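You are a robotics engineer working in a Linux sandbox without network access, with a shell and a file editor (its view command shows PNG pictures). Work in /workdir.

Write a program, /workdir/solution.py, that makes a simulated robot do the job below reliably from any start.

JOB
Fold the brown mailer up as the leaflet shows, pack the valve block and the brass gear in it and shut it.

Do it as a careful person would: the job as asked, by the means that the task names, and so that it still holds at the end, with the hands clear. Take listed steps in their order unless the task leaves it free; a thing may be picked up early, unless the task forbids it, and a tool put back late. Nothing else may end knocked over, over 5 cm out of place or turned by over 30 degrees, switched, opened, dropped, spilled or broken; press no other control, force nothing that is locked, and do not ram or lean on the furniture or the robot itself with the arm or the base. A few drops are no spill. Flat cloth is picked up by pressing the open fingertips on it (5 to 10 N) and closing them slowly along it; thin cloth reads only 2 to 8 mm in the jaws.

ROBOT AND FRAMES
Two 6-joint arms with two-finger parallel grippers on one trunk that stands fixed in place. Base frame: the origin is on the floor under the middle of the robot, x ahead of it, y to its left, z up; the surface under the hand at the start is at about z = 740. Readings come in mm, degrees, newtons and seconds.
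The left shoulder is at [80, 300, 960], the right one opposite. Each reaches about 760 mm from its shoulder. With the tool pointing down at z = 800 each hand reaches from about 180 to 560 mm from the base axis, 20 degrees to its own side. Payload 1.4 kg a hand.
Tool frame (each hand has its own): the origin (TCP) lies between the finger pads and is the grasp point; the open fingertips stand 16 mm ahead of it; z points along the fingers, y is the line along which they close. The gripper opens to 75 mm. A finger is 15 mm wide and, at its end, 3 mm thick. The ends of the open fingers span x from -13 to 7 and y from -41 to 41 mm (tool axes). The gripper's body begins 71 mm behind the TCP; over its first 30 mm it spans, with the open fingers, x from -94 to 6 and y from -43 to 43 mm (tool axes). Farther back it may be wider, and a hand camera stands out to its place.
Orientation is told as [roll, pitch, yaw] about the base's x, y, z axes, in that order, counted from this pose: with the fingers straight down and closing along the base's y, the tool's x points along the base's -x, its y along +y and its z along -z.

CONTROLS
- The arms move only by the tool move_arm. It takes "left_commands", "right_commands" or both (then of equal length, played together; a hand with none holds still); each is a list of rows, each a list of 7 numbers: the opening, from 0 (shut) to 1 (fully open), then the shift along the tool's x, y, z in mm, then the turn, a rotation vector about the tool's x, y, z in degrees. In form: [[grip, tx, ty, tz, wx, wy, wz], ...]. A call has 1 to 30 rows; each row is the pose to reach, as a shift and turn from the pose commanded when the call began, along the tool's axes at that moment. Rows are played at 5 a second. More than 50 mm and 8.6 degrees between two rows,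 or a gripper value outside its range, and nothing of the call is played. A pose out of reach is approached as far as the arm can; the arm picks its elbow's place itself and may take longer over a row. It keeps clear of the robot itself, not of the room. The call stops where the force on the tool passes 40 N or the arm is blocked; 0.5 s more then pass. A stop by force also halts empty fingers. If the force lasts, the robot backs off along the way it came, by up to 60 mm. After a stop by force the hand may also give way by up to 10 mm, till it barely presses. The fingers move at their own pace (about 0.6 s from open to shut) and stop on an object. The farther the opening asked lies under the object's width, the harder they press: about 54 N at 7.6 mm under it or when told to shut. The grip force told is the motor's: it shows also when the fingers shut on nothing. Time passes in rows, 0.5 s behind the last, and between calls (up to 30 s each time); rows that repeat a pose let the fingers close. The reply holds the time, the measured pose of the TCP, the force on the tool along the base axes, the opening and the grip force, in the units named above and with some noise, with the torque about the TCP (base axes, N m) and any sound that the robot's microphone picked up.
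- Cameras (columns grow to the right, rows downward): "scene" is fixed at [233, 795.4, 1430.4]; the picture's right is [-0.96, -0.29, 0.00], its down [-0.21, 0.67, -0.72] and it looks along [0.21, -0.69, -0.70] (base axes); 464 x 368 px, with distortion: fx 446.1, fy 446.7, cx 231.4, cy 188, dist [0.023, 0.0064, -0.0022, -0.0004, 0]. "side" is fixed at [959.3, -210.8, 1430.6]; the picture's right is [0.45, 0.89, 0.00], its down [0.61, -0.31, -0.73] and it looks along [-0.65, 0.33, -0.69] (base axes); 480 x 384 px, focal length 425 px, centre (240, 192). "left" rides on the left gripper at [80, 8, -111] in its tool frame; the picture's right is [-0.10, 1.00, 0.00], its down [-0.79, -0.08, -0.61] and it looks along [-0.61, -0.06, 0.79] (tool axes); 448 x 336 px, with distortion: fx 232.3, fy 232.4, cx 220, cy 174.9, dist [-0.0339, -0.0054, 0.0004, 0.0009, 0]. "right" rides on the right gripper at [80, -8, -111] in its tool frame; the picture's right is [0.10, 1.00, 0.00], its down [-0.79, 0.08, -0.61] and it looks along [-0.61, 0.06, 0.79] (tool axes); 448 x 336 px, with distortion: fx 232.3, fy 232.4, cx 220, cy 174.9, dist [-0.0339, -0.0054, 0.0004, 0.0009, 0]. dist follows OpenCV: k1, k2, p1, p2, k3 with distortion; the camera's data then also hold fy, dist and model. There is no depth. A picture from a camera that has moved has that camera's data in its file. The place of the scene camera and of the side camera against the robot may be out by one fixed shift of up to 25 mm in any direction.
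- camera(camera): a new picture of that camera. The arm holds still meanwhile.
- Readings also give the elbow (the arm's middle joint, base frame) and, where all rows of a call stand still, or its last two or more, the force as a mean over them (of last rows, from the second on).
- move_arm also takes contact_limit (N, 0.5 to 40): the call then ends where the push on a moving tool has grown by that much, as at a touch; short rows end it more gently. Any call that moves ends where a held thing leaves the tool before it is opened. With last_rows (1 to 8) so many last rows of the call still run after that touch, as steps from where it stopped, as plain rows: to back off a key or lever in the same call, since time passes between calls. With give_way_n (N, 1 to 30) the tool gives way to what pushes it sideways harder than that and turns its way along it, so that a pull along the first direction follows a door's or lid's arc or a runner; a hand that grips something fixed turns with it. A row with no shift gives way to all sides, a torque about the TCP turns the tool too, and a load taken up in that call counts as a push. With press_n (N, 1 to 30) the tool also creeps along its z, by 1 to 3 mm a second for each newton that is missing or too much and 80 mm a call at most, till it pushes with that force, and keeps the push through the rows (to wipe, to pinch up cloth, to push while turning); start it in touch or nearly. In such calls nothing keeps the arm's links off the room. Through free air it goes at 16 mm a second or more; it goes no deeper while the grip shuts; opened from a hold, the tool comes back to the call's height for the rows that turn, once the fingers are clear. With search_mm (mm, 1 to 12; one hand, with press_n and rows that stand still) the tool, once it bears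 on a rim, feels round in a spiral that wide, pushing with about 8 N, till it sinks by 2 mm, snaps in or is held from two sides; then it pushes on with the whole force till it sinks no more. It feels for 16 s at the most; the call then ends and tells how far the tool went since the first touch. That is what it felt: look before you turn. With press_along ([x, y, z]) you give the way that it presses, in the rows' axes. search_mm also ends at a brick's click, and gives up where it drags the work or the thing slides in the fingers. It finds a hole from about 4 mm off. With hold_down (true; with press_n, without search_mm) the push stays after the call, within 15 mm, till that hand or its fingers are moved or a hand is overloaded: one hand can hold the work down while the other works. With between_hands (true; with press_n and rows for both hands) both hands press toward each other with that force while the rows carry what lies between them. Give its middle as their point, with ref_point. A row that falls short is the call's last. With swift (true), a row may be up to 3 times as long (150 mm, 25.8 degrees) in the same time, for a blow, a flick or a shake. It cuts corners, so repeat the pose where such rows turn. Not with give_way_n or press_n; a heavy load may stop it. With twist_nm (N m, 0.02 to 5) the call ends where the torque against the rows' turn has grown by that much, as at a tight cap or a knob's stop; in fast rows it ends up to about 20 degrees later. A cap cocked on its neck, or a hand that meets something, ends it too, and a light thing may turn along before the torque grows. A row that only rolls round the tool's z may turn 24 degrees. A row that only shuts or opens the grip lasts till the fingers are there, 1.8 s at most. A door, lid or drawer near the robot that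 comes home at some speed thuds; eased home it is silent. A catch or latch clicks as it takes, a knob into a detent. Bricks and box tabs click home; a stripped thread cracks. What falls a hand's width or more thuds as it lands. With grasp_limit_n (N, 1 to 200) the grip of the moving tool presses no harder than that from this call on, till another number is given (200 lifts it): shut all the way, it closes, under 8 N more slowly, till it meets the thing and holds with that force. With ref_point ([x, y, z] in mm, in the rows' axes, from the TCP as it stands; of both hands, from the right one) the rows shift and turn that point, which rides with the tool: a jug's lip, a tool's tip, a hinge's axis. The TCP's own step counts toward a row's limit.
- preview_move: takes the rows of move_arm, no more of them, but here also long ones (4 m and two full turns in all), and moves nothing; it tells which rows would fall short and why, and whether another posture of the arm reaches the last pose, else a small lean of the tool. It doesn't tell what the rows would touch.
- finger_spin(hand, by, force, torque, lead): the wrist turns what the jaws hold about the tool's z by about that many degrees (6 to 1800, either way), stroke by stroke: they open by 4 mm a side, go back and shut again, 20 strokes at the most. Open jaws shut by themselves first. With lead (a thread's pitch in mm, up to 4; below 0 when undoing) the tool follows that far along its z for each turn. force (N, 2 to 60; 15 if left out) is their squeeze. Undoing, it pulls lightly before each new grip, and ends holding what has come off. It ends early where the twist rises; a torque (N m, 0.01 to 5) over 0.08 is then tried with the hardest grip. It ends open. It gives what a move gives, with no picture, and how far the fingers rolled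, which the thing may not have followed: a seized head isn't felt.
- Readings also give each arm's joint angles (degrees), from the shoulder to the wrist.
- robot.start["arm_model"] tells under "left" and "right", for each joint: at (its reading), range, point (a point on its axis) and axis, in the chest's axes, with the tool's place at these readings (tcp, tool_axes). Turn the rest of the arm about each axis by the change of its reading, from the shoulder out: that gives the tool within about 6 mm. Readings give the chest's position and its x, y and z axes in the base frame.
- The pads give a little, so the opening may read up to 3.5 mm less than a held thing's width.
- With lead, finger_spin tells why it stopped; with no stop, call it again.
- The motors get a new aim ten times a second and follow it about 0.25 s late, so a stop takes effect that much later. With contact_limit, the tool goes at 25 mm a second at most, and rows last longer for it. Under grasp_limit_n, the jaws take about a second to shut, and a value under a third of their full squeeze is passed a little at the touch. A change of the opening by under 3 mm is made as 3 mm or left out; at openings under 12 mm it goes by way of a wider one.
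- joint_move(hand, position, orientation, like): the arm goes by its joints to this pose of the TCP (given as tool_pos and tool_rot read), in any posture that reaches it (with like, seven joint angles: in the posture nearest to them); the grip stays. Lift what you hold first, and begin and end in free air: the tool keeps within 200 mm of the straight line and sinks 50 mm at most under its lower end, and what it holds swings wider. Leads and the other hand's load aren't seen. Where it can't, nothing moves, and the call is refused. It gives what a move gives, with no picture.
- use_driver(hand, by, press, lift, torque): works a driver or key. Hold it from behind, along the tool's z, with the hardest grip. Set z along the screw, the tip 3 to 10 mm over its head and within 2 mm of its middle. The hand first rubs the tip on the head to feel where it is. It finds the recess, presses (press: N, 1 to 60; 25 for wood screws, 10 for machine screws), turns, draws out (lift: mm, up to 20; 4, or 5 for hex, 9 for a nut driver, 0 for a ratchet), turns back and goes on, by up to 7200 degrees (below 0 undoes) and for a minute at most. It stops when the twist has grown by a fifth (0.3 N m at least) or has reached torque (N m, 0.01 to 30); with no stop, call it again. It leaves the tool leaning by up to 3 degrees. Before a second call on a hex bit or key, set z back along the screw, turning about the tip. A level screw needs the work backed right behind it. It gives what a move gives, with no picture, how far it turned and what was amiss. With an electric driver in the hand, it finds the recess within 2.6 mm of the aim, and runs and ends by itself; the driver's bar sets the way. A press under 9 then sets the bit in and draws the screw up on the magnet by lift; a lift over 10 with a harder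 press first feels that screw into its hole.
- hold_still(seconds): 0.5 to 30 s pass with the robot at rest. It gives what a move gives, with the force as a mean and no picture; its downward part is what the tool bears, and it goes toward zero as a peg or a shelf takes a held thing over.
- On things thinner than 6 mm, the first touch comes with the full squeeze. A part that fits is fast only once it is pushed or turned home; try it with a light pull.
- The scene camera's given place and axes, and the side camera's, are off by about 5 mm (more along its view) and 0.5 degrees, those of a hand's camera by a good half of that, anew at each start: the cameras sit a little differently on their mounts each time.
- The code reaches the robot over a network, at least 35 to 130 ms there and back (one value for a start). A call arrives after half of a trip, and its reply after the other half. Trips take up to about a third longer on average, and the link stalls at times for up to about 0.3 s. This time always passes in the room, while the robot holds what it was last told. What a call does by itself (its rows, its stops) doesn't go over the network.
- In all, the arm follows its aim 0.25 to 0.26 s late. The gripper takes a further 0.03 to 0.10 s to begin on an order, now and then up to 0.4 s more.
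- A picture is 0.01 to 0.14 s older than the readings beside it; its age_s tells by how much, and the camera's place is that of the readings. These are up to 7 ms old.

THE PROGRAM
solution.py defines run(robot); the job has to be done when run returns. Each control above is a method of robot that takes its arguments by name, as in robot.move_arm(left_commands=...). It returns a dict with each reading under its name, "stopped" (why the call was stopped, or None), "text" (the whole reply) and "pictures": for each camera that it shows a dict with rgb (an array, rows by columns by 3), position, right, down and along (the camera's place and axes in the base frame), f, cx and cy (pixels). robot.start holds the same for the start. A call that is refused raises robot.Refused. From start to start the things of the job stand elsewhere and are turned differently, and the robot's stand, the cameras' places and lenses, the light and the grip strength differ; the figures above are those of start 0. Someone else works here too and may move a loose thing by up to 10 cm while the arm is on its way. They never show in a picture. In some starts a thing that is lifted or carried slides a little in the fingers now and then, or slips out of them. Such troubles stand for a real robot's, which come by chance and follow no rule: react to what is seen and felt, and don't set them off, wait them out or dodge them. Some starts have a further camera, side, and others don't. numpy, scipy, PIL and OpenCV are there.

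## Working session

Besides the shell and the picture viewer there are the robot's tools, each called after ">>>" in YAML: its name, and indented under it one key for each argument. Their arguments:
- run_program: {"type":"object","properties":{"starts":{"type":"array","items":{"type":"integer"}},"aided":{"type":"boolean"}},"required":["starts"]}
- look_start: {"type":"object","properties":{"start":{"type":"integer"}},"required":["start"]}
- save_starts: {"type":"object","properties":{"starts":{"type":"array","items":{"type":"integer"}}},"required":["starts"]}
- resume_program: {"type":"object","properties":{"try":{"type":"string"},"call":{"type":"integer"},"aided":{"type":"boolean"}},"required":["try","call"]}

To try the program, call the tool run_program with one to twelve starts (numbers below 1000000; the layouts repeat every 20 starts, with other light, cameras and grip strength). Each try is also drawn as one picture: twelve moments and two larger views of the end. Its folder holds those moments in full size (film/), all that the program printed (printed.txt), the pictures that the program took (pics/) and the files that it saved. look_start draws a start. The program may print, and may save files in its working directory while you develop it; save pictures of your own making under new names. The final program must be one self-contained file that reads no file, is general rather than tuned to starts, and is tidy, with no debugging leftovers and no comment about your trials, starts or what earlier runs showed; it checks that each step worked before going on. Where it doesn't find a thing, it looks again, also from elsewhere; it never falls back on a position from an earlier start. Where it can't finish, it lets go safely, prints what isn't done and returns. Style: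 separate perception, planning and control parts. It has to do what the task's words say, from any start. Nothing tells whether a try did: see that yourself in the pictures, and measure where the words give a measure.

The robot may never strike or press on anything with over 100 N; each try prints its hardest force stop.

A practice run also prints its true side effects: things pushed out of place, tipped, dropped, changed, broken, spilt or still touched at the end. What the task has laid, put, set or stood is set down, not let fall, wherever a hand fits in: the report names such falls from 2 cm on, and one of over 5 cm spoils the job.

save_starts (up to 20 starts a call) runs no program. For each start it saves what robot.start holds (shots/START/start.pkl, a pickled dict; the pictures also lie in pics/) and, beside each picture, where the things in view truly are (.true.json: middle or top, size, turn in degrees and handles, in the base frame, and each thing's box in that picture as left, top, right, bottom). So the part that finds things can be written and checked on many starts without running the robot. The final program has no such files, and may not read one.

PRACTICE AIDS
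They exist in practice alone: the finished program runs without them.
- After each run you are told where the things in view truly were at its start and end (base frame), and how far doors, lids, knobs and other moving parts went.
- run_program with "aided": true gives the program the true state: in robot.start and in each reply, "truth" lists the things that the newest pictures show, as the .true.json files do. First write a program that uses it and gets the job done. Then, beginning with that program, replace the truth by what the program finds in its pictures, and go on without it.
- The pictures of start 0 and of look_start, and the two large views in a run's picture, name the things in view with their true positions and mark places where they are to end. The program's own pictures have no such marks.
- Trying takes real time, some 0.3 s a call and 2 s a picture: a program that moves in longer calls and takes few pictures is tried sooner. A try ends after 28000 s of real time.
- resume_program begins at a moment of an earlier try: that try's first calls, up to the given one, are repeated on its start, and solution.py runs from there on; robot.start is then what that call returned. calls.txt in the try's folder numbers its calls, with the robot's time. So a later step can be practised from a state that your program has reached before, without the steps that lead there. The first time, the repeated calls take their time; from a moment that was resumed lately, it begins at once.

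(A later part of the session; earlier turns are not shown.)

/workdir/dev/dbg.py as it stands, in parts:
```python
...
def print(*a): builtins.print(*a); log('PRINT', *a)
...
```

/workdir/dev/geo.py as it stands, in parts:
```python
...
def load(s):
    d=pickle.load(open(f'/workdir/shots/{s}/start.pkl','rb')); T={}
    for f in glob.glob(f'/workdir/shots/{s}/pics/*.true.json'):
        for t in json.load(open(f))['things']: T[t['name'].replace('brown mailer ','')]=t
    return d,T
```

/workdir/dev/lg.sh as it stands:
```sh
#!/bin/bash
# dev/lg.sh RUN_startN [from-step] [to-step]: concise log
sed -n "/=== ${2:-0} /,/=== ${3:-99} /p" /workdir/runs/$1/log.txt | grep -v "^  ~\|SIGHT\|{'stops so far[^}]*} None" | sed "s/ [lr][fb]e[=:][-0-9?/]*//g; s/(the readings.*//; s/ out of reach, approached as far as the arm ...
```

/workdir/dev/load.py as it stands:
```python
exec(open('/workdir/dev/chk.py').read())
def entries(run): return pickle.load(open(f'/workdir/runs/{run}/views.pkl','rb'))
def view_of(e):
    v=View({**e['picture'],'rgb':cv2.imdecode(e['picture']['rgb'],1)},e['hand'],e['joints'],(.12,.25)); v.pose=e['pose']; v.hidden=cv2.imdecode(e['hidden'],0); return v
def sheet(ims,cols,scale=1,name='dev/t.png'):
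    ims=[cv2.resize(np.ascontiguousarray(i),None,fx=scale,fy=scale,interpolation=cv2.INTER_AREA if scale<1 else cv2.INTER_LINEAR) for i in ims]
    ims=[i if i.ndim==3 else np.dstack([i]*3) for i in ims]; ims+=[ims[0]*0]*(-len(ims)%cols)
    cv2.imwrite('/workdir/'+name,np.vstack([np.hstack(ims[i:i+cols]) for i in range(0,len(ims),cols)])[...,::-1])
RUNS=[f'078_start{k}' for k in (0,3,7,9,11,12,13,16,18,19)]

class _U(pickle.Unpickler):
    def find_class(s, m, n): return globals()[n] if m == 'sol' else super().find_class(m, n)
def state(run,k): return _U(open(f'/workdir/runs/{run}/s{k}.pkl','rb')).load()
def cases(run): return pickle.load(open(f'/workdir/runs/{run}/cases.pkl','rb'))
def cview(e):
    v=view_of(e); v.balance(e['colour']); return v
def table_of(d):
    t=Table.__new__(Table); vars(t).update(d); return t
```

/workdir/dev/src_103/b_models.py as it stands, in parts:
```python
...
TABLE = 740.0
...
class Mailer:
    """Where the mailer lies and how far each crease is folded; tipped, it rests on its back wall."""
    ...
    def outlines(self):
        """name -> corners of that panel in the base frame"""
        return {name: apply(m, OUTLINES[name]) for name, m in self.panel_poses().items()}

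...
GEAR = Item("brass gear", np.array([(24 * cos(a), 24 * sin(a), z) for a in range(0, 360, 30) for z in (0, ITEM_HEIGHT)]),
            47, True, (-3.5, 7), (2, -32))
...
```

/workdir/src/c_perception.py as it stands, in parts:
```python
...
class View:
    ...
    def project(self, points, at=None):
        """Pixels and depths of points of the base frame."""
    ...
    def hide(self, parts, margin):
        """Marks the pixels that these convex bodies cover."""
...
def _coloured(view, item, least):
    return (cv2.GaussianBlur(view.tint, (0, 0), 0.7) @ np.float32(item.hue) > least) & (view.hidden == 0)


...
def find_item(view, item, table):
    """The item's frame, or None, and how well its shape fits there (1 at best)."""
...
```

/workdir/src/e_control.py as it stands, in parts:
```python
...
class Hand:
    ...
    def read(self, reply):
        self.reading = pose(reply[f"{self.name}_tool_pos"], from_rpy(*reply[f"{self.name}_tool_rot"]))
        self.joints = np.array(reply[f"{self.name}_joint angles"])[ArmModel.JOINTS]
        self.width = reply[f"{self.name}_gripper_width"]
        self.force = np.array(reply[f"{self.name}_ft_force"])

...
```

```bash
cd /workdir && sed -n 1,300p src/d_planning.py
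```

```text
# ======================================================================
# Planning: tool poses for the left hand in the mailer's frame; the right hand mirrors them
# ======================================================================

MIRROR = np.diag([1.0, -1.0, 1.0, 1.0])


def attitude(lean, swing=0.0, spin=0.0):
    """The hand leans outward by lean, that lean is swung toward the robot, and the hand spins about its fingers."""
    return turn(Z, swing) @ turn(X, -lean) @ from_rpy(0, 0, spin)


class Way(NamedTuple):
    """A way point: the tool's pose, the opening, and the force with which a point of the tool pushes."""
    pose: np.ndarray
    opening: float
    force: np.ndarray = np.zeros(3)
    point: np.ndarray = TIP

    def shifted(self, shift):
        return self._replace(pose=pose(shift) @ self.pose)

    def pushing(self, force):
        return self._replace(force=np.array(force, float))

    def toward(self, other, share):
        rot = between(self.pose, other.pose, share)[:3, :3]
        opening, force, point, place = (a + share * (b - a) for a, b in zip(
            (*self[1:], apply(self.pose, self.point)), (*other[1:], apply(other.pose, other.point))))
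        return Way(pose(place - rot @ point, rot), opening, force, point)


def fingertip_at(place, rot, opening=0.0, finger=1):
    """The way point that puts the inner edge of one fingertip at a place."""
    point = TIP + finger * opening / 2 * Y
    return Way(pose(np.array(place, float) - rot @ point, rot), opening, point=point)


def placed(hand, frame, path):
    """A path planned for the left hand, for this hand in the base frame."""
    flip = np.eye(4) if hand == "left" else MIRROR
    return [Way(frame @ flip @ way.pose @ flip, way.opening, (frame @ flip)[:3, :3] @ way.force, apply(flip, way.point))
            for way in path]


def unplaced(hand, frame, way):
    """The reverse of placed, for one way point."""
    flip = np.eye(4) if hand == "left" else MIRROR
    return placed(hand, flip @ inverse(frame) @ flip, [way])[0]


def withdrawn(way, distance):
    """A way point drawn back along the fingers."""
    return way.shifted(-distance * way.pose[:3, 2])


CREASE_MOMENT = 1.95  # N mm for each mm of a crease's length
ABOVE_TABLE = 2.0


def finger_attitude(heading, tilt, lean):
    """The fingers close along a heading; the hand leans along it, and tilts across it to its camera's side."""
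    return turn(Z, heading) @ turn(X, -lean) @ turn(Y, -tilt) @ from_rpy(0, 0, 0)


class Flap(NamedTuple):
    """A flap that lies flat and is lifted by its edge with the inner face of one open finger."""
    hinge: np.ndarray
    outward: np.ndarray
    length: float
    moment: float
    thrust: float
    rot: np.ndarray
    finger: int
    opening: float = OPENING

    def way(self, reach, height, push=(0, 0), across=0.0, rot=None, opening=None):
        place = self.hinge + reach * self.outward + height * Z + across * Y
        way = fingertip_at(place, self.rot if rot is None else rot, self.opening if opening is None else opening, self.finger)
        return way.pushing(push[0] * self.outward + push[1] * Z)

    def catching(self):
        """Down on the table beside the edge; the press then eases slowly, till the finger slides against the edge."""
        beside, thrust = self.length + 6, min(self.thrust, 9)
        path = [self.way(beside, 10), self.way(beside, ABOVE_TABLE - 4, (0, -5))]
        path += [self.way(self.length, ABOVE_TABLE - 4 * share, (-thrust, -5 * share)) for share in np.linspace(1, 0, 10)]
        return path + [self.way(self.length, ABOVE_TABLE, (-self.thrust, 0))] * 2

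    def on_edge(self, angle, share=1.0):
        """The fingertip bears on the edge, along the flap; friction carries the flap."""
        along = share * min(self.thrust, np.interp(angle, (20, 45), (14, 10.5)))
        across = share * min(1, angle / 13) * self.moment / self.length
        push = -along * cos(angle) - across * sin(angle), across * cos(angle) - along * sin(angle)
        return self.way(self.length * cos(angle), ABOVE_TABLE + self.length * sin(angle), push)

    def on_pad(self, angle, **more):
        """The edge of the raised flap lies against the finger's pad."""
        across = self.moment / self.length
        along = np.interp(angle, (25, 60), (1.2, 0)) * across
        push = -along * cos(angle) - across * sin(angle), across * cos(angle) - along * sin(angle)
        return self.way(self.length * cos(angle) + CARD / 2 * sin(angle), self.length * sin(angle) - 16, push, **more)

    def on_face(self, angle, lever, moment, **more):
        force = moment / lever
        return self.way(lever * cos(angle) + CARD / 2 * sin(angle), CARD / 2 * (1 - cos(angle)) + lever * sin(angle),
                        (-force * sin(angle), force * cos(angle)), **more)


WALL_MOMENT = CREASE_MOMENT * 2 * EAR_HINGE
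FRONT = Flap(np.array([-HALF_DEPTH, 28, 0]), -X, WALL, WALL_MOMENT, 14, finger_attitude(-90, -2, -7), -1, 52)
BACK_EAR = Flap(np.array([83, EAR_HINGE, 0]), Y, EAR, CREASE_MOMENT * 58, 6.5, finger_attitude(0, 8, 6), 1)
SIDE_WALL = Flap(np.array([0, HALF_WIDTH, 0]), Y, 129.8, CREASE_MOMENT * 115, 5, finger_attitude(0, 25, 5), 1)


def holding(u, v, tilt=35.0, back=8.0):
    """Shut fingertips on the card; the hand is narrow along u."""
    return fingertip_at((u, v, CARD + 5 * sin(tilt) + 3 * sin(back)), finger_attitude(-90, tilt, -back))


class Hold(NamedTuple):
    """Shut fingertips press on the card; the hand comes in from a way point."""
    way: Way
    force: float
    back: float = 90.0
    aside: tuple = (0, 0, 0)

    @property
    def entry(self):
        return withdrawn(self.way, self.back).shifted(self.aside)


HOLD_FOR_BACK = Hold(holding(15, 15, 35, 19), 16)
HOLD_FOR_FRONT = Hold(holding(36, 0, 37, -20), 16, 90, (-30, 0, 20))
HOLD_ASIDE = Hold(fingertip_at((0, 42, CARD + 2.5), finger_attitude(0, 18, 14)), 14, 120, (0, 30, 0))
HOLD_TO_RIGHT = Hold(holding(15, 140, 25, 0), 4)
HOLD_OUTSIDE = Hold(fingertip_at((15, 151, CARD + 2.5), finger_attitude(0, 10, 26)), 16)


def _posts(*posts, opening=0.0):
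    return [Way(pose(place, finger_attitude(*angles)), opening) for place, angles in posts]


STATION = pose((370, 0, TABLE))  # the frame of the poses that don't depend on where the mailer lies
REST, *LOOKOUTS = _posts(((-60, 300, 200), (-45, 10, 0)), ((15, 220, 215), (-26, 7, 0)), ((-40, 260, 205), (-122, 8, 11)))
SURVEY = _posts(((-25, 205, 130), (-100, 25, -35)), ((55, 0, 120), (-90, 10, 5)), ((15, 140, 130), (-40, 40, 60)),
                ((-50, 40, 175), (55, -10, 50)), ((-65, 30, 155), (40, 30, 5)), ((45, 95, 100), (45, 35, -5)),
                ((40, 75, 135), (55, -20, -5)))
SEARCH = _posts(((30, 370, 215), (0, 10, 0)), ((110, 340, 200), (5, 28, 0)), ((-60, 380, 220), (0, -8, 0)),
                ((100, 170, 210), (-10, 22, 0)))
OVER_BOX = _posts(((-40, 150, 150), (-80, 5, 0)), ((-14, 22, 105), (-90, -7, 0)), opening=OPENING)  # in the mailer's frame
SHELF_FRONT, SHELF_TOP = 175.0, 865.0


def intrusion(way, table):
    """How far a hand would reach into the robot's own shelf, or past the free top of the table, where the leaflet leans."""
    x, y, z = apply(way.pose, np.vstack(hand_parts(way.opening) + [CAMERA_STICK])).T
    depth = np.minimum(SHELF_FRONT - x, SHELF_TOP - z)
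    if table:
        depth = np.maximum(depth, np.minimum(x - 0.4 * (z - TABLE) - table.far, 320 - np.abs(y)))
    return depth.max()


def feasible(arm, table, path):
    """Whether an arm reaches these way points with room to spare."""
    joints = arm.middle
    for way in path:
        joints, miss = arm.solve(way.pose, joints)
        if miss > 0.5 or np.abs(joints[:, None] - arm.range).min() < 4 or intrusion(way, table) > -6:
            return False
        if np.linalg.norm(arm.chain(joints)[1][3] - arm.points[1]) > arm.stretch - 8:
            return False
    return True


WORK_SPAN = (369.0, 391.0)  # the mailer's distance at which the hands have room and reach


def span_for_back(table):
    """Where the flat blank has room between the robot and the leaflet."""
    farthest = min(table.far - 303, 350)
    return max(farthest - 30, min(farthest - 16, 268)), farthest


def span_for_front(table):
    """Where the front wall's edge stands out over the table's edge, or else leaves room for a finger on the table."""
    if table.near > 260:
        return 348, min(table.near + 106, 376)
    nearest = max(348, table.near + 130)
    return nearest, nearest + 28


def span_for_lid(table):
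    """Where a hand gets in between the half raised lid and the leaflet."""
    farthest = min(table.far - 280, 370)
    return farthest - 22, farthest


class Purchase(NamedTuple):
    """Where shut fingertips bear on the blank's rim to slide it: they come down at the mouth and move in to the seat."""
    mouth: tuple
    seat: tuple
    attitudes: tuple


NOTCH = Purchase((128, 125), (121, 101), ((-90, 16, 0), (-90, 16, -10), (-65, 20, -18), (-45, 25, -25)))
BETWEEN_TABS = Purchase((0, 246), (0, 225), ((-90, -6, 0), (-90, 0, 0), (-45, 0, 0)))


def sliding(hand, arm, table, purchase, start, goal):
    """The path that takes the blank from one frame to another. The fingers lean ahead, so that their tips brush the table lightly."""
    mouth, seat = (np.array([u, SIDE[hand] * v, -3.5]) for u, v in purchase[:2])
    line = [apply(between(start, goal, share), seat) for share in (0, 0.25, 0.5, 0.75, 1)]
    places = [apply(start, mouth) + height * Z for height in (90, 22, 10, 0)] + line + [line[-1] + height * Z for height in (1, 2, 3, 4, 5)]
    places += [apply(goal, 0.3 * seat + 0.7 * mouth) + height * Z for height in (6, 12, 90)]
    if not all(table.bears(place, 8) for place in places):
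        return None
    for ahead, angles in product((15, 7, 0), purchase.attitudes):
        upright = placed(hand, np.eye(4), [Way(pose(rot=finger_attitude(*angles)), 0)])[0].pose[:3, :3]
        rot = turn(unit(np.cross(Z, line[-1] - line[0])), ahead) @ upright
        path = [fingertip_at(place + np.abs(rot[2, :2]) @ (5.5, 3) * Z, rot) for place in places]
        if feasible(arm, table, path):
            return path
    return None


class Grasp(NamedTuple):
    """The fingers reach down the sides of an item; they close along y of the frame."""
    hand: str
    frame: np.ndarray
    tilt: float
    lean: float

    def way(self, opening, height=0.0):
        place = 2 * self.tilt / PACKING_TILT, 0, 5.5 + height + max(opening, 36) / 2 * abs(sin(self.lean))
        return placed(self.hand, self.frame, [fingertip_at(place, finger_attitude(0, self.tilt, self.lean), opening, 0)])[0]

    def reachable(self, arm, table):
        return feasible(arm, table, [withdrawn(self.way(OPENING), back) for back in (HOVER, 100, 80, 60, 0)] + [self.way(0, 25)])


PACKING_TILT, HOVER = 35.0, 120.0
CLEARING = 355.0  # how far to either side the hands pass low over the table while they fold


def grasps(hand, item, frame):
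    """Ways to take an item, the best first."""
    turns = np.arange(-120, 76, 15) if item.round else wrap(SIDE[hand] * yaw_of(frame) + np.array([0, 180]))
    options = [(abs(heading + 10) / 60 + abs(tilt - PACKING_TILT) / 4 + abs(lean) / 3, heading, tilt, lean)
               for heading in turns if -140 < heading < 95 for tilt in (PACKING_TILT, 45, 20, 5) for lean in (0, -7, 7, -13, 13)]
    return [Grasp(hand, on_table(*frame[:2, 3], SIDE[hand] * heading, TABLE), tilt, lean) for _, heading, tilt, lean in sorted(options)]


def gap_to_blank(point, start, goal):
    """How near the flat blank comes to a point while it slides from one frame to another."""
    spots = np.array([apply(inverse(between(start, goal, share)), point) for share in np.linspace(0, 1, 12)])
    return 0.0 if (panel_at(spots) >= 0).any() else np.linalg.norm((spots[:, None] - EDGE_POINT)[..., :2], axis=2).min()


def out_of_the_way(item, frame, start, goal):
    return np.abs(apply(frame, item.corners)[:, 1]).min() > CLEARING and gap_to_blank(frame[:3, 3], start, goal) > item.radius + 12


def parking_places(hand, item, table, start, goal):
    """Frames where an item can wait while the mailer is folded, the best first."""
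    frames = [on_table(x, SIDE[hand] * y, 0, TABLE) for y in (395, 430, 465, 500) for x in (430, 480, 380, 530, 330)]
    return [frame for frame in frames if table.bears(frame[:3, 3], item.radius + 15) and out_of_the_way(item, frame, start, goal)]


def lift_path(flap, angle):
    """From the caught edge up to an angle."""
    return [flap.on_edge(a) for a in np.linspace(0, angle, int(angle // 6) + 1)[1:]]


def sprung_back(angle):
    """Where a crease comes to rest after it was folded to an angle."""
    return 0.57 * (angle - 12)


def release_path(flap, angle):
    """Back down to where the flap rests, and off its edge."""
    rest = sprung_back(angle)
    back = [flap.on_edge(a, share) for a, share in zip(np.linspace(angle, rest, 4), (0.7, 0.5, 0.3, 0))]
    return back + [back[-1].shifted(10 * flap.outward + 3 * Z)]


def wall_moment(angle):
    """What it takes to hold a wall at an angle; near the floor its ears press on the side walls."""
    return np.interp(angle, (0, 13, 133, 146), (0, 1, 1, 2.5)) * WALL_MOMENT


def sweep(way_at, start, end, step=8):
    return [way_at(a) for a in np.linspace(start, end, int(abs(end - start) // step) + 2)]


def slack(path):
    return [way.pushing((0, 0, 0)) for way in path]


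def behind_back_wall(angle, lever, v, gap):
    """A place outside the back wall, or the lid that goes on from it, and the push that holds the wall there."""
```

>>> run_program:
  starts: [52,42,49]
  aided: true

```text
start 52: the program ran to its end; ended at 1086 s after 648 calls; force stops 0; side effects: none; picture: runs/105_start52/film.png
truly, at the start (base frame, mm): brown mailer middle [424.0, 66.0, 741.0], turned -86.0 degrees; valve block middle [588.0, 263.0, 748.0], turned 150.0 degrees; brown mailer inside top [428.0, 67.0, 743.0], turned -86.0 degrees; brass gear middle [579.0, -185.0, 748.0], turned -55.0 degrees; brown mailer left wall top middle [414.0, 231.0, 741.0], turned to 0.0 degrees (shut 90.0, open 0.0); brown mailer left front ear middle [330.0, 180.0, 741.0], turned to -0.0 degrees (shut 90.0, open 0.0); brown mailer left inner wall middle [411.0, 265.0, 741.0], turned to 0.0 degrees (shut 90.0, open 0.0); brown mailer left outer wall middle [416.0, 196.0, 741.0], turned to -0.0 degrees (shut 90.0, open 0.0); brown mailer left back ear middle [503.0, 192.0, 741.0], turned to 0.0 degrees (shut 90.0, open 0.0); brown mailer front wall middle [337.0, 61.0, 741.0], turned to 0.0 degrees (shut 90.0, open 0.0); brown mailer back wall middle [512.0, 72.0, 741.0], turned to -0.0 degrees (shut 90.0, open 0.0); brown mailer left lid wing middle [592.0, 188.0, 741.0], turned to 0.0 degrees (shut 90.0, open 0.0); brown mailer lid middle [599.0, 78.0, 741.0], turned to -0.0 degrees (shut 90.0, open 0.0); brown mailer right front ear middle [346.0, -59.0, 741.0], turned to -0.0 degrees (shut 90.0, open 0.0); brown mailer right outer wall middle [433.0, -63.0, 741.0], turned to -0.0 degrees (shut 90.0, open 0.0); brown mailer right back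 ear middle [519.0, -48.0, 741.0], turned to 0.0 degrees (shut 90.0, open 0.0)
truly, at the end (base frame, mm): brown mailer middle [386.0, 5.0, 741.0], turned -90.0 degrees; valve block middle [428.0, 395.0, 748.0], turned -180.0 degrees; brown mailer inside top [390.0, 5.0, 743.0], turned -90.0 degrees; brass gear middle [356.0, -185.0, 764.0], turned -134.0 degrees; brown mailer left lid wing middle [442.0, 115.0, 860.0], turned to -0.5 degrees (shut 90.0, open 0.0); brown mailer right lid wing middle [441.0, -106.0, 860.0], turned to 0.0 degrees (shut 90.0, open 0.0); brown mailer left wall top middle [386.0, 100.0, 805.0], turned to 89.7 degrees (shut 90.0, open 0.0); brown mailer right wall top middle [386.0, -90.0, 804.0], turned to 91.3 degrees (shut 90.0, open 0.0); brown mailer left front ear middle [354.0, 100.0, 772.0], turned to 89.5 degrees (shut 90.0, open 0.0); brown mailer left outer wall middle [386.0, 103.0, 773.0], turned to 89.6 degrees (shut 90.0, open 0.0); brown mailer right front ear middle [354.0, -90.0, 772.0], turned to 89.5 degrees (shut 90.0, open 0.0); brown mailer left inner wall middle [386.0, 96.0, 774.0], turned to 89.6 degrees (shut 90.0, open 0.0); brown mailer right outer wall middle [386.0, -94.0, 773.0], turned to 89.6 degrees (shut 90.0, open 0.0); brown mailer right inner wall middle [386.0, -87.0, 773.0], turned to 88.0 degrees (shut 90.0, open 0.0); brown mailer left back ear middle [417.0, 100.0, 772.0], turned to 89.5 degrees (shut 90.0, open 0.0); brown mailer right back ear middle [417.0, -90.0, 772.0], turned to 89.5 degrees (shut 90.0, open 0.0)
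truly, parts that move: brown mailer left wall top turns from 90 (shut) to 0 (open) degrees: 0 at the start, 0 to 92.2 on the way, 89.7 at the end; brown mailer left front ear turns from 90 (shut) to 0 (open) degrees: -0 at the start, -69.7 to 172 on the way, 89.5 at the end; brown mailer left inner wall turns from 90 (shut) to 0 (open) degrees: 0 at the start, 0 to 107 on the way, 89.6 at the end; brown mailer left outer wall turns from 90 (shut) to 0 (open) degrees: -0 at the start, -0 to 90.4 on the way, 89.6 at the end; brown mailer left back ear turns from 90 (shut) to 0 (open) degrees: 0 at the start, 0 to 156.8 on the way, 89.5 at the end; brown mailer front wall turns from 90 (shut) to 0 (open) degrees: 0 at the start, 0 to 158.8 on the way, 89.3 at the end; brown mailer back wall turns from 90 (shut) to 0 (open) degrees: -0 at the start, -0 to 91.3 on the way, 90.2 at the end; brown mailer left lid wing turns from 90 (shut) to 0 (open) degrees: 0 at the start, -0.5 to 0 on the way, -0.5 at the end
packing the brass gear: stopped in row 5 (right hand): the held thing left the tool; the commanded pose is now the measured one
packing the brass gear: the brass gear is not where it was
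packing the brass gear: the brass gear is not in the fingers
packing the brass gear: the brass gear is not where it was
packing the brass gear: the brass gear is not where it was
packing the brass gear: the brass gear is not where it was
STOPPED 10 packing the brass gear
385.8 4.8 y0.0 t0

start 42: the program ran to its end; ended at 1083 s after 538 calls; force stops 0; side effects: none; picture: runs/105_start42/film.png
truly, at the start (base frame, mm): brown mailer middle [318.0, -28.0, 741.0], turned -102.0 degrees; valve block middle [434.0, 268.0, 748.0], turned 17.0 degrees; brown mailer inside top [322.0, -29.0, 743.0], turned -102.0 degrees; brass gear middle [431.0, -402.0, 748.0], turned 163.0 degrees; brown mailer right inner wall middle [278.0, -223.0, 741.0], turned to 0.0 degrees (shut 90.0, open 0.0); brown mailer right wall top middle [285.0, -189.0, 741.0], turned to 0.0 degrees (shut 90.0, open 0.0); brown mailer right outer wall middle [292.0, -155.0, 741.0], turned to -0.0 degrees (shut 90.0, open 0.0); brown mailer right back ear middle [379.0, -163.0, 741.0], turned to 0.0 degrees (shut 90.0, open 0.0); brown mailer right front ear middle [209.0, -128.0, 741.0], turned to -0.0 degrees (shut 90.0, open 0.0); brown mailer right lid wing middle [467.0, -171.0, 741.0], turned to 0.0 degrees (shut 90.0, open 0.0); brown mailer back wall middle [404.0, -46.0, 741.0], turned to -0.0 degrees (shut 90.0, open 0.0); brown mailer lid middle [489.0, -63.0, 741.0], turned to -0.0 degrees (shut 90.0, open 0.0); brown mailer front wall middle [232.0, -10.0, 741.0], turned to 0.0 degrees (shut 90.0, open 0.0); brown mailer left inner wall middle [358.0, 167.0, 741.0], turned to 0.0 degrees (shut 90.0, open 0.0); brown mailer tuck flap middle [570.0, -79.0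, 741.0], turned to -0.0 degrees (shut 90.0, open 0.0); brown mailer left wall top middle [351.0, 134.0, 741.0], turned to 0.0 degrees (shut 90.0, open 0.0)
truly, at the end (base frame, mm): brown mailer middle [377.0, 0.0, 741.0], turned -87.0 degrees; valve block middle [374.0, 34.0, 751.0], turned 2.0 degrees; brown mailer inside top [381.0, 0.0, 743.0], turned -87.0 degrees; brass gear middle [375.0, -32.0, 751.0], turned 151.0 degrees; brown mailer left wall top middle [373.0, 95.0, 805.0], turned to 89.8 degrees (shut 90.0, open 0.0); brown mailer right wall top middle [382.0, -95.0, 804.0], turned to 91.1 degrees (shut 90.0, open 0.0); brown mailer right front ear middle [350.0, -96.0, 772.0], turned to 89.5 degrees (shut 90.0, open 0.0); brown mailer left front ear middle [341.0, 94.0, 772.0], turned to 89.5 degrees (shut 90.0, open 0.0); brown mailer left outer wall middle [373.0, 98.0, 773.0], turned to 89.6 degrees (shut 90.0, open 0.0); brown mailer right outer wall middle [382.0, -98.0, 773.0], turned to 89.6 degrees (shut 90.0, open 0.0); brown mailer left inner wall middle [373.0, 91.0, 774.0], turned to 89.5 degrees (shut 90.0, open 0.0); brown mailer left lid wing middle [374.0, 87.0, 779.0], turned to 89.6 degrees (shut 90.0, open 0.0); brown mailer right inner wall middle [381.0, -91.0, 773.0], turned to 88.3 degrees (shut 90.0, open 0.0); brown mailer right lid wing middle [382.0, -87.0, 779.0], turned to 90.5 degrees (shut 90.0, open 0.0); brown mailer left back ear middle [404.0, 96.0, 771.0], turned to 89.5 degrees (shut 90.0, open 0.0); brown mailer right back ear middle [412.0, -94.0, 771.0], turned to 89.5 degrees (shut 90.0, open 0.0)
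truly, parts that move: brown mailer right inner wall turns from 90 (shut) to 0 (open) degrees: 0 at the start, 0 to 106.6 on the way, 88.3 at the end; brown mailer right wall top turns from 90 (shut) to 0 (open) degrees: 0 at the start, 0 to 92.6 on the way, 91.1 at the end; brown mailer right outer wall turns from 90 (shut) to 0 (open) degrees: -0 at the start, -0 to 90.4 on the way, 89.6 at the end; brown mailer right back ear turns from 90 (shut) to 0 (open) degrees: 0 at the start, -0.8 to 165.8 on the way, 89.5 at the end; brown mailer right front ear turns from 90 (shut) to 0 (open) degrees: -0 at the start, -69.2 to 172 on the way, 89.5 at the end; brown mailer right lid wing turns from 90 (shut) to 0 (open) degrees: 0 at the start, 0 to 170.8 on the way, 90.5 at the end; brown mailer back wall turns from 90 (shut) to 0 (open) degrees: -0 at the start, -0 to 91.2 on the way, 91.2 at the end; brown mailer lid turns from 90 (shut) to 0 (open) degrees: -0 at the start, -1.5 to 91.2 on the way, 91.1 at the end
377.4 -0.2 y2.6 t0 L=91? T=88?

start 49: the program ran to its end; ended at 1261 s after 671 calls; force stops 0; side effects: none; picture: runs/105_start49/film.png
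truly, at the start (base frame, mm): brown mailer middle [295.0, -116.0, 741.0], turned -63.0 degrees; valve block middle [427.0, 144.0, 748.0], turned 48.0 degrees; brown mailer inside top [298.0, -114.0, 743.0], turned -63.0 degrees; brass gear middle [444.0, -345.0, 748.0], turned 71.0 degrees; brown mailer left back ear middle [318.0, 30.0, 741.0], turned to 0.0 degrees (shut 90.0, open 0.0); brown mailer right outer wall middle [353.0, -232.0, 741.0], turned to -0.0 degrees (shut 90.0, open 0.0); brown mailer left outer wall middle [236.0, 1.0, 741.0], turned to -0.0 degrees (shut 90.0, open 0.0); brown mailer left wall top middle [221.0, 32.0, 741.0], turned to 0.0 degrees (shut 90.0, open 0.0); brown mailer right wall top middle [369.0, -263.0, 741.0], turned to 0.0 degrees (shut 90.0, open 0.0); brown mailer right front ear middle [271.0, -262.0, 741.0], turned to -0.0 degrees (shut 90.0, open 0.0); brown mailer left inner wall middle [205.0, 62.0, 741.0], turned to 0.0 degrees (shut 90.0, open 0.0); brown mailer right inner wall middle [384.0, -294.0, 741.0], turned to 0.0 degrees (shut 90.0, open 0.0); brown mailer right back ear middle [426.0, -184.0, 741.0], turned to 0.0 degrees (shut 90.0, open 0.0); brown mailer left lid wing middle [401.0, 61.0, 741.0], turned to 0.0 degrees (shut 90.0, open 0.0); brown mailer front wall middle [216.0, -155.0, 741.0], turned to 0.0 degrees (shut 90.0, open 0.0); brown mailer left front ear middle [163.0, -47.0, 741.0], turned to -0.0 degrees (shut 90.0, open 0.0)
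truly, at the end (base frame, mm): brown mailer middle [366.0, 0.0, 741.0], turned -87.0 degrees; valve block middle [364.0, 37.0, 751.0], turned 3.0 degrees; brass gear middle [365.0, -31.0, 751.0], turned 44.0 degrees; brown mailer left wall top middle [361.0, 95.0, 805.0], turned to 89.0 degrees (shut 90.0, open 0.0); brown mailer right wall top middle [371.0, -95.0, 804.0], turned to 90.9 degrees (shut 90.0, open 0.0); brown mailer right front ear middle [339.0, -96.0, 772.0], turned to 89.5 degrees (shut 90.0, open 0.0); brown mailer left outer wall middle [361.0, 99.0, 773.0], turned to 89.6 degrees (shut 90.0, open 0.0); brown mailer right outer wall middle [371.0, -98.0, 773.0], turned to 89.6 degrees (shut 90.0, open 0.0); brown mailer left inner wall middle [362.0, 91.0, 774.0], turned to 90.4 degrees (shut 90.0, open 0.0); brown mailer left lid wing middle [363.0, 87.0, 779.0], turned to 89.1 degrees (shut 90.0, open 0.0); brown mailer right inner wall middle [371.0, -91.0, 773.0], turned to 88.4 degrees (shut 90.0, open 0.0); brown mailer right lid wing middle [371.0, -86.0, 779.0], turned to 90.7 degrees (shut 90.0, open 0.0); brown mailer left back ear middle [392.0, 97.0, 771.0], turned to 89.5 degrees (shut 90.0, open 0.0); brown mailer right back ear middle [402.0, -93.0, 771.0], turned to 89.5 degrees (shut 90.0, open 0.0); brown mailer lid middle [366.0, 0.0, 802.0], turned to 91.1 degrees (shut 90.0, open 0.0); brown mailer front wall middle [309.0, -3.0, 773.0], turned to 89.2 degrees (shut 90.0, open 0.0)
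truly, parts that move: brown mailer left back ear turns from 90 (shut) to 0 (open) degrees: 0 at the start, 0 to 160.4 on the way, 89.5 at the end; brown mailer right outer wall turns from 90 (shut) to 0 (open) degrees: -0 at the start, -0 to 90.4 on the way, 89.6 at the end; brown mailer left outer wall turns from 90 (shut) to 0 (open) degrees: -0 at the start, -4.1 to 90.4 on the way, 89.6 at the end; brown mailer left wall top turns from 90 (shut) to 0 (open) degrees: 0 at the start, 0 to 90.8 on the way, 89 at the end; brown mailer right wall top turns from 90 (shut) to 0 (open) degrees: 0 at the start, 0 to 98 on the way, 90.9 at the end; brown mailer right front ear turns from 90 (shut) to 0 (open) degrees: -0 at the start, -70.9 to 172 on the way, 89.5 at the end; brown mailer left inner wall turns from 90 (shut) to 0 (open) degrees: 0 at the start, 0 to 107 on the way, 90.4 at the end; brown mailer right inner wall turns from 90 (shut) to 0 (open) degrees: 0 at the start, 0 to 106.7 on the way, 88.4 at the end
packing the brass gear: the brass gear is not where it was
packing the brass gear: the brass gear is not where it was
packing the brass gear: the brass gear is not where it was
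366.2 0.0 y3.0 t0 L=91 T=88?
```

```bash
cd /workdir && dev/lg.sh 105_start52 8 10; sed -n '/=== 10/,$p' runs/105_start52/log.txt | cut -c1-170 | grep -v "SEE" | head -60; echo; dev/lg.sh 105_start49 8 10;  sed -n '/=== 10/,/=== 11/p' runs/105_start49/log.txt | cut -c1-170 | grep SIGHT
```

```text
=== 8 left side call 315 t=601
#330 t=635 SEE15 380.8 -4.0 y0.0 t0 F=90 B=43 lo=15 lr=8? | err [-0.7  3.1 -0.2] 0.70 2s 
  #344 EXTRA roll:2043>roll_side:1588 {} stopped in row 9 (left hand): the held thing left the tool; the commanded pose is now the measured one
  #352 EXTRA act:2057>seat_side:1601 {'heard': 'click, click'} None
#369 t=717 SEE16 382.0 1.4 y-0.4 t0 F=89? B=91? lo=90 lr=91 li=88 | err [-0.5  2.  -0.3] lr:76/91 li:111/88 0.55 11s 
=== 9 right side call 369 t=717
#384 t=752 SEE17 384.0 7.0 y0.9 t0 F=89 B=91 lo=90 lr=91 li=89 ro=15? | err [-0.8 -1.8 -0.4] lr:70/91 li:108/89 ro:20/15 rr:-6/1 0.54 2s 
  #394 EXTRA act:2057>seat_side:1601 {'heard': 'click, click'} None
#409 t=810 SEE18 385.6 4.6 y0.1 t0  | err [-0.6  2.6 -0.6] lr:71/90 li:99/90 rr:79/91 ri:115/88 0.60 9s 
=== 10 gear call 409 t=810
=== 10 gear call 409 t=810
#411 SIGHT approach:1868 brass gear views=1 fit=0.88 [ 426.2 -393.1   27. ] ([425.0, -395.0, 748.0], -70.0)
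#413 SIGHT reach_for:1885 brass gear views=1 fit=0.92 [ 424.2 -393.4   24.8] ([425.0, -395.0, 748.0], -70.0)
#415 SIGHT reach_for:1885 brass gear views=1 fit=0.92 [ 423.1 -393.6   24.2] ([425.0, -395.0, 748.0], -70.0)
  ~417 take:1623 F=3,5 w=0,47 bgz=768
  ~418 put_in:1648 F=4,2 w=0,47 bgx=371 bgy=-196 bgz=775
  #419 EXTRA act:1929>put_in:1649 {} stopped in row 5 (right hand): the held thing left the tool; the commanded pose is now the measured one
  ~419 put_in:1649 F=2,1 w=0,0 bgx=357 bgy=-181 bgz=764
PRINT packing the brass gear: stopped in row 5 (right hand): the held thing left the tool; the commanded pose is now the measured one
#439 PEEK right valve block 0.00 [ 42.2 390.2   8. ] brass gear 0.00 [ -28.8 -185.8   24. ]
#444 PEEK left valve block 0.00 [ 42.2 390.2   8. ] brass gear 0.00 [ -28.8 -185.8   24. ]
#444 SIGHT search:1849 brass gear views=4 fit=0.70 [361.3  -7.7 -17.2] ([357.0, -181.0, 764.0], -84.0)
#451 SIGHT search:1849 brass gear views=4 fit=0.51 [ 364.5 -169.8   89.7] ([357.0, -181.0, 764.0], -84.0)
#464 SIGHT search:1849 brass gear views=8 fit=0.60 [355.4  13.9  61.7] ([357.0, -181.0, 764.0], -84.0)
#466 SIGHT approach:1868 brass gear views=1 fit=0.00 None ([357.0, -181.0, 764.0], -84.0)
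#468 SIGHT approach:1868 brass gear views=1 fit=0.17 [389.4  70.9   8.3] ([357.0, -181.0, 764.0], -84.0)
PRINT packing the brass gear: the brass gear is not where it was
#487 PEEK right valve block 0.00 [ 42.2 390.2   8. ] brass gear 0.00 [ -28.8 -185.8   24. ]
#492 PEEK left valve block 0.00 [ 42.2 390.2   8. ] brass gear 0.00 [ -28.8 -185.8   24. ]
#492 SIGHT search:1849 brass gear views=4 fit=0.49 [ 363.9 -177.1  -89.9] ([357.0, -181.0, 764.0], -84.0)
#499 SIGHT search:1849 brass gear views=4 fit=0.51 [ 364.  -170.4   87.2] ([357.0, -181.0, 764.0], -84.0)
#512 SIGHT search:1849 brass gear views=8 fit=0.60 [ 362.7 -171.1   82.7] ([357.0, -181.0, 764.0], -84.0)
#514 SIGHT approach:1868 brass gear views=1 fit=0.76 [ 371.5 -164.    68. ] ([357.0, -181.0, 764.0], -84.0)
#516 SIGHT reach_for:1885 brass gear views=1 fit=0.00 None ([357.0, -181.0, 764.0], -84.0)
#518 SIGHT reach_for:1885 brass gear views=1 fit=0.00 None ([357.0, -181.0, 764.0], -84.0)
PRINT packing the brass gear: the brass gear is not in the fingers
  ~521 edge_away:1458 F=2,3 w=1,30 bgy=-185
#538 PEEK right valve block 0.00 [ 42.2 390.2   8. ] brass gear 0.00 [ -29.8 -189.8   24. ]
#543 PEEK left valve block 0.00 [ 42.2 390.2   8. ] brass gear 0.00 [ -29.8 -189.8   24. ]
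#543 SIGHT search:1849 brass gear views=4 fit=0.76 [ 360.7 -213.8  -95.7] ([356.0, -185.0, 764.0], -134.0)
#545 SIGHT approach:1868 brass gear views=1 fit=0.43 [ 373.6 -156.    64.3] ([356.0, -185.0, 764.0], -134.0)
#547 SIGHT approach:1868 brass gear views=1 fit=0.50 [ 374.1 -176.6   36. ] ([356.0, -185.0, 764.0], -134.0)
#549 SIGHT approach:1868 brass gear views=1 fit=0.44 [ 371.1 -174.8   55.3] ([356.0, -185.0, 764.0], -134.0)
#551 SIGHT approach:1868 brass gear views=1 fit=0.44 [ 374.  -173.7   41.4] ([356.0, -185.0, 764.0], -134.0)
#553 SIGHT approach:1868 brass gear views=1 fit=0.45 [ 370.5 -175.6   54.6] ([356.0, -185.0, 764.0], -134.0)
PRINT packing the brass gear: the brass gear is not where it was
#572 PEEK right valve block 0.00 [ 42.2 390.2   8. ] brass gear 0.00 [ -29.8 -189.8   24. ]
#577 PEEK left valve block 0.00 [ 42.2 390.2   8. ] brass gear 0.01 [ -29.8 -189.8   24. ]
#577 SIGHT search:1849 brass gear views=4 fit=0.77 [ 360.8 -214.3  -95.8] ([356.0, -185.0, 764.0], -134.0)
#579 SIGHT approach:1868 brass gear views=1 fit=0.44 [ 374.6 -155.8   64.1] ([356.0, -185.0, 764.0], -134.0)
#581 SIGHT approach:1868 brass gear views=1 fit=0.50 [ 373.6 -177.3   35.6] ([356.0, -185.0, 764.0], -134.0)
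#583 SIGHT approach:1868 brass gear views=1 fit=0.45 [ 370.9 -174.4   55.2] ([356.0, -185.0, 764.0], -134.0)
#585 SIGHT approach:1868 brass gear views=1 fit=0.45 [ 371.  -175.2   54.1] ([356.0, -185.0, 764.0], -134.0)
#587 SIGHT approach:1868 brass gear views=1 fit=0.45 [ 370.2 -175.9   54. ] ([356.0, -185.0, 764.0], -134.0)
PRINT packing the brass gear: the brass gear is not where it was
#606 PEEK right valve block 0.00 [ 42.2 390.2   8. ] brass gear 0.00 [ -29.8 -189.8   24. ]
#611 PEEK left valve block 0.00 [ 42.2 390.2   8. ] brass gear 0.00 [ -29.8 -189.8   24. ]
#611 SIGHT search:1849 brass gear views=4 fit=0.77 [ 361.2 -214.2  -95.7] ([356.0, -185.0, 764.0], -134.0)
#613 SIGHT approach:1868 brass gear views=1 fit=0.44 [ 374.3 -155.4   64.2] ([356.0, -185.0, 764.0], -134.0)
#615 SIGHT approach:1868 brass gear views=1 fit=0.51 [ 372.4 -177.9   35.4] ([356.0, -185.0, 764.0], -134.0)
#617 SIGHT approach:1868 brass gear views=1 fit=0.45 [ 372.1 -174.5   54.7] ([356.0, -185.0, 764.0], -134.0)
#619 SIGHT approach:1868 brass gear views=1 fit=0.44 [ 373.1 -174.2   54.1] ([356.0, -185.0, 764.0], -134.0)
#621 SIGHT approach:1868 brass gear views=1 fit=0.44 [ 374.1 -173.7   41.1] ([356.0, -185.0, 764.0], -134.0)
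PRINT packing the brass gear: the brass gear is not where it was
#640 PEEK right valve block 0.00 [ 42.2 390.2   8. ] brass gear 0.00 [ -29.8 -189.8   24. ]
#645 PEEK left valve block 0.00 [ 42.2 390.2   8. ] brass gear 0.00 [ -29.8 -189.8   24. ]
PRINT STOPPED 10 packing the brass gear
PRINT 385.8 4.8 y0.0 t0 

=== 8 left side call 344 t=680
#359 t=715 SEE17 378.6 -1.4 y-0.3 t0 F=90 B=42 lo=12 lr=11? | err [1.3 1.7 0.3]  0.65 2s 
  #379 EXTRA act:2057>seat_side:1601 {'heard': 'click, click'} None
#394 t=794 SEE18 382.8 2.4 y-0.6 t0 F=90? B=91? lo=90 lr=90 li=89 | err [ 0.7 -1.5  0.1] lr:95/90 li:95/89 0.52 10s 
=== 9 right side call 394 t=794
#409 t=829 SEE19 386.6 5.8 y2.1 t0 F=90 B=91 lo=90 lr=90 li=90 ro=10? rr=9? | err [-0.3 -2.7 -0.1] rr:3/9 0.53 2s 
  #419 EXTRA act:2057>seat_side:1601 {'heard': 'click, click'} None
#434 t=890 SEE20 387.2 4.2 y1.5 t0  | err [ 1.   1.4 -0.1] lr:95/89 rr:117/91 ri:76/88 0.54 9s 
=== 10 gear call 434 t=890
#436 SIGHT approach:1868 brass gear views=1 fit=0.69 [ 428.6 -395.    -4. ] ([425.0, -395.0, 748.0], 56.0)
#438 SIGHT approach:1868 brass gear views=1 fit=0.71 [ 427.9 -394.5   -4.8] ([425.0, -395.0, 748.0], 56.0)
#440 SIGHT approach:1868 brass gear views=1 fit=0.71 [ 428.4 -395.3   -5.2] ([425.0, -395.0, 748.0], 56.0)
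#442 SIGHT approach:1868 brass gear views=1 fit=0.71 [ 428.3 -395.4   -5.3] ([425.0, -395.0, 748.0], 56.0)
#444 SIGHT approach:1868 brass gear views=1 fit=0.71 [ 428.2 -395.4   -5. ] ([425.0, -395.0, 748.0], 56.0)
#458 SIGHT search:1849 brass gear views=4 fit=0.68 [ 428.6 -391.3  -62.7] ([425.0, -395.0, 748.0], 56.0)
#465 SIGHT search:1849 brass gear views=4 fit=0.77 [ 429.  -399.6   68.4] ([425.0, -395.0, 748.0], 56.0)
#467 SIGHT approach:1868 brass gear views=1 fit=0.68 [ 427.8 -396.2   -3.7] ([425.0, -395.0, 748.0], 56.0)
#469 SIGHT approach:1868 brass gear views=1 fit=0.69 [ 427.7 -395.2   -4.4] ([425.0, -395.0, 748.0], 56.0)
#471 SIGHT approach:1868 brass gear views=1 fit=0.68 [ 428.3 -394.6  -12.7] ([425.0, -395.0, 748.0], 56.0)
#473 SIGHT approach:1868 brass gear views=1 fit=0.71 [ 428.4 -395.    -4.9] ([425.0, -395.0, 748.0], 56.0)
#475 SIGHT approach:1868 brass gear views=1 fit=0.70 [ 428.1 -395.9   -5.1] ([425.0, -395.0, 748.0], 56.0)
#489 SIGHT search:1849 brass gear views=4 fit=0.69 [ 423.9 -393.1  -75.1] ([425.0, -395.0, 748.0], 56.0)
#496 SIGHT search:1849 brass gear views=4 fit=0.78 [ 429.2 -398.7   68.1] ([425.0, -395.0, 748.0], 56.0)
#498 SIGHT approach:1868 brass gear views=1 fit=0.68 [ 428.9 -396.1   -3.9] ([425.0, -395.0, 748.0], 56.0)
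#500 SIGHT approach:1868 brass gear views=1 fit=0.70 [ 427.9 -394.5   -4.3] ([425.0, -395.0, 748.0], 56.0)
#502 SIGHT approach:1868 brass gear views=1 fit=0.71 [ 428.5 -394.7   -4.7] ([425.0, -395.0, 748.0], 56.0)
#504 SIGHT approach:1868 brass gear views=1 fit=0.71 [ 428.4 -394.8   -4.9] ([425.0, -395.0, 748.0], 56.0)
#506 SIGHT approach:1868 brass gear views=1 fit=0.71 [ 428.4 -394.7   -4.9] ([425.0, -395.0, 748.0], 56.0)
#520 SIGHT search:1849 brass gear views=4 fit=0.71 [ 430.1 -387.7  -78.8] ([425.0, -395.0, 748.0], 56.0)
#522 SIGHT approach:1868 brass gear views=1 fit=0.76 [ 428.7 -396.2   -6.9] ([425.0, -395.0, 748.0], 56.0)
#524 SIGHT reach_for:1885 brass gear views=1 fit=0.73 [ 425.5 -394.9   -5.9] ([425.0, -395.0, 748.0], 56.0)
#526 SIGHT reach_for:1885 brass gear views=1 fit=0.74 [ 424.4 -393.8   -6.5] ([425.0, -395.0, 748.0], 56.0)
```

```bash
cd /workdir && grep -n "class Item" -A48 src/b_models.py | head -90; cat > dev/t3.py <<'E'
exec(open('/workdir/dev/load.py').read())
def items(run): return pickle.load(open(f'/workdir/runs/{run}/items.pkl','rb'))
ims=[]
for run,ns in (('105_start49',(436,524,526)),('105_start52',(411,514,516,545,547))):
    for e in items(run):
        if e['n'] in ns and e['item']!='box':
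            v=cview(e['view']); c=v.project(np.array(e['true']['centre']))[0].astype(int)
            crop=lambda a: cv2.getRectSubPix(np.ascontiguousarray(a),(130,130),(float(c[0]),float(c[1])))
            m=np.dstack([_coloured(v,GEAR,1)*255,((v.rgb[...,:2].min(2)>240)&(v.cardness<0.3))*255,v.hidden*120]).astype(np.uint8)
            ims.append(np.vstack([crop(v.rgb),crop(m)]))
sheet(ims,8,1.5,'pics/gear1.png')
E
python3 dev/t3.py
```

```text
98:class Item(NamedTuple):
99-    """A thing to pack. Its frame lies under its middle, with x along its length."""
100-    name: str
101-    corners: np.ndarray
102-    width: float
103-    round: bool
104-    hue: tuple  # weights for a pixel's tint; the sum passes 1 where the pixel shows the item
105-    spot: tuple  # its place in the mailer
106-
107-    @property
108-    def radius(self):
109-        return np.linalg.norm(self.corners[:, :2], axis=1).max()
110-
111-
112-ITEM_HEIGHT = 16.5
113-BLOCK = Item("valve block", _cuboid((-40, 40), (-18, 18), (0, ITEM_HEIGHT)), 36, False, (3.6, -3.6), (1, 32))
114-GEAR = Item("brass gear", np.array([(24 * cos(a), 24 * sin(a), z) for a in range(0, 360, 30) for z in (0, ITEM_HEIGHT)]),
115-            47, True, (-3.5, 7), (2, -32))
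116-
117-
118-class ArmModel:
119-    """Forward and inverse kinematics of one arm."""
120-
121-    JOINTS = [0, 1, 3, 4, 5, 6]
122-    STIFFNESS = np.array([200, 190, 200, 14.5, 14.5, 6.5])  # N m / rad, motors and links together
123-    FRICTION = np.array([0.05, 0.22, 0.16, 0.6, 0.65, 0.55])  # degrees by which a moving joint trails
124-
125-    def __init__(self, model, chest):
126-        self.at, self.range, points, axes = (np.array(model[k], float)[self.JOINTS]
127-                                             for k in ("at", "range", "point", "axis"))
128-        self.points, self.axes = points + chest, unit(axes)
129-        self.tool = pose(np.add(model["tcp"], chest), nearest_rotation(np.array(model["tool_axes"]).T))
130-        self.stretch = np.linalg.norm(np.diff(self.points[1:4], axis=0), axis=1).sum()
131-        self.middle = self.solve(pose((375, self.points[0, 1], 850), POINTING_DOWN))[0]
132-
133-    def chain(self, joints):
134-        """The tool's pose and each joint's point and axis."""
135-        m, points, axes = np.eye(4), [], []
136-        for point, axis, angle in zip(self.points, self.axes, joints - self.at):
137-            points.append(apply(m, point))
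138-            axes.append(m[:3, :3] @ axis)
139-            m = m @ pose_about(point, turn(axis, angle))
140-        return m @ self.tool, np.array(points), np.array(axes)
141-
142-    def deflection(self, joints, point, force):
143-        """By how much the joints must be told to go further, so that a point pushes with a force."""
144-        _, points, axes = self.chain(joints)
145-        return np.degrees(np.cross(axes, (point - points) / 1000) @ force / self.STIFFNESS)
146-
```

View /workdir/pics/gear1.png

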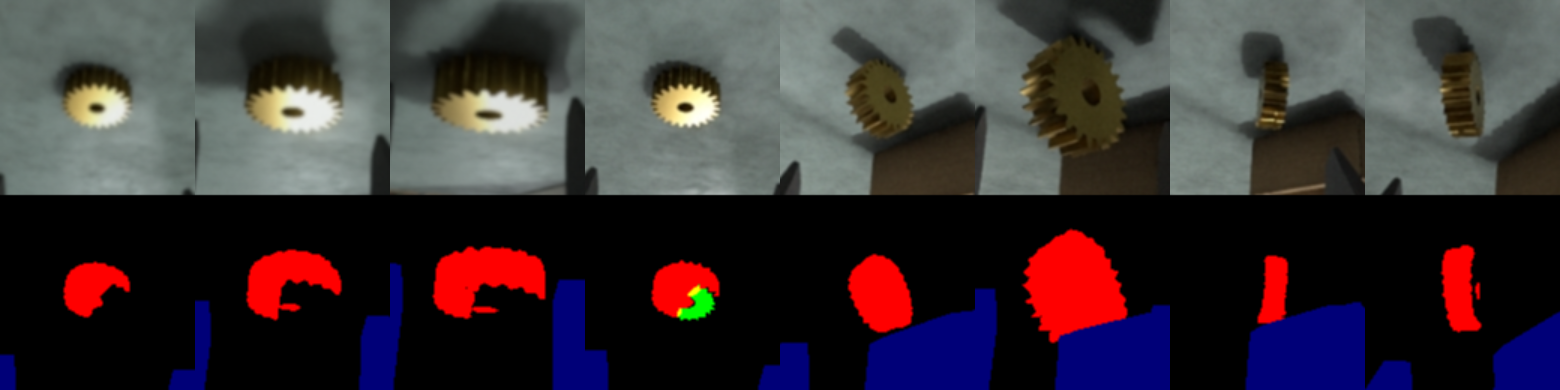

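```bash
cd /workdir && for f in runs/*/log.txt; do grep -B1 "^PRINT \(packing\|setting\).*\(left the tool\|not in the fing\)" $f | grep "^  ~" | sed "s|^|$(dirname $f | cut -d/ -f2)|" | cut -c1-120; done; echo; grep -h "pack\|sett" runs/103_*/printed.txt | cut -c1-130; cat > dev/t4.py <<'E'
exec(open('/workdir/dev/load.py').read())
ims=[]
for c in cases('105_start52'):
    if c['step']==10 and not ims:
        for e in c['views']:
            v=cview(e); M=Mailer(c['frame'],c['angles'])
            v.hide([o for o in M.outlines().values() if o[:,2].max()>TABLE+20],2)
            print(find_item(v,GEAR,table_of(c['table']))[1])
            m=v.rgb.copy(); m[v.hidden>0]//=3; m[_coloured(v,GEAR,1)]=(255,0,255); ims+=[np.vstack([v.rgb,m])]
sheet(ims,4,0.8,'pics/gear2.png')
E
python3 dev/t4.py
```

```text
080_start17  ~50 put_aside:1523 F=2,1 w=0,0 vbx=449 vby=357 vbz=748
080_start17  ~498 take:1499 F=3,2 w=0,75 bgx=358 bgy=-400
085_start12  ~51 put_aside:1538 F=2,1 w=0,0 vbx=541 vby=293 vbz=748
085_start18  ~454 put_in:1547 F=1,0 w=0,0 bgy=-135 bgz=748
095_start15  ~567 put_in:1605 F=1,1 w=0,0 vbx=417 vby=367 vbz=748
095_start17  ~72 put_aside:1597 F=1,1 w=0,0 bgx=512 bgy=-322 bgz=748
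105_start52  ~419 put_in:1649 F=2,1 w=0,0 bgx=357 bgy=-181 bgz=764

setting the brass gear aside: the brass gear has been moved
setting the valve block aside: stopped in row 10 (left hand): the held thing left the tool; the commanded pose is now the measured
setting the valve block aside: the valve block has been moved
setting the brass gear aside: stopped in row 6 (right hand): the held thing left the tool; the commanded pose is now the measured 
packing the valve block: the valve block is not in the fingers
0.3324401107561789
0.4930347231321925
0.4952957186685797
0.4276555141149765
```

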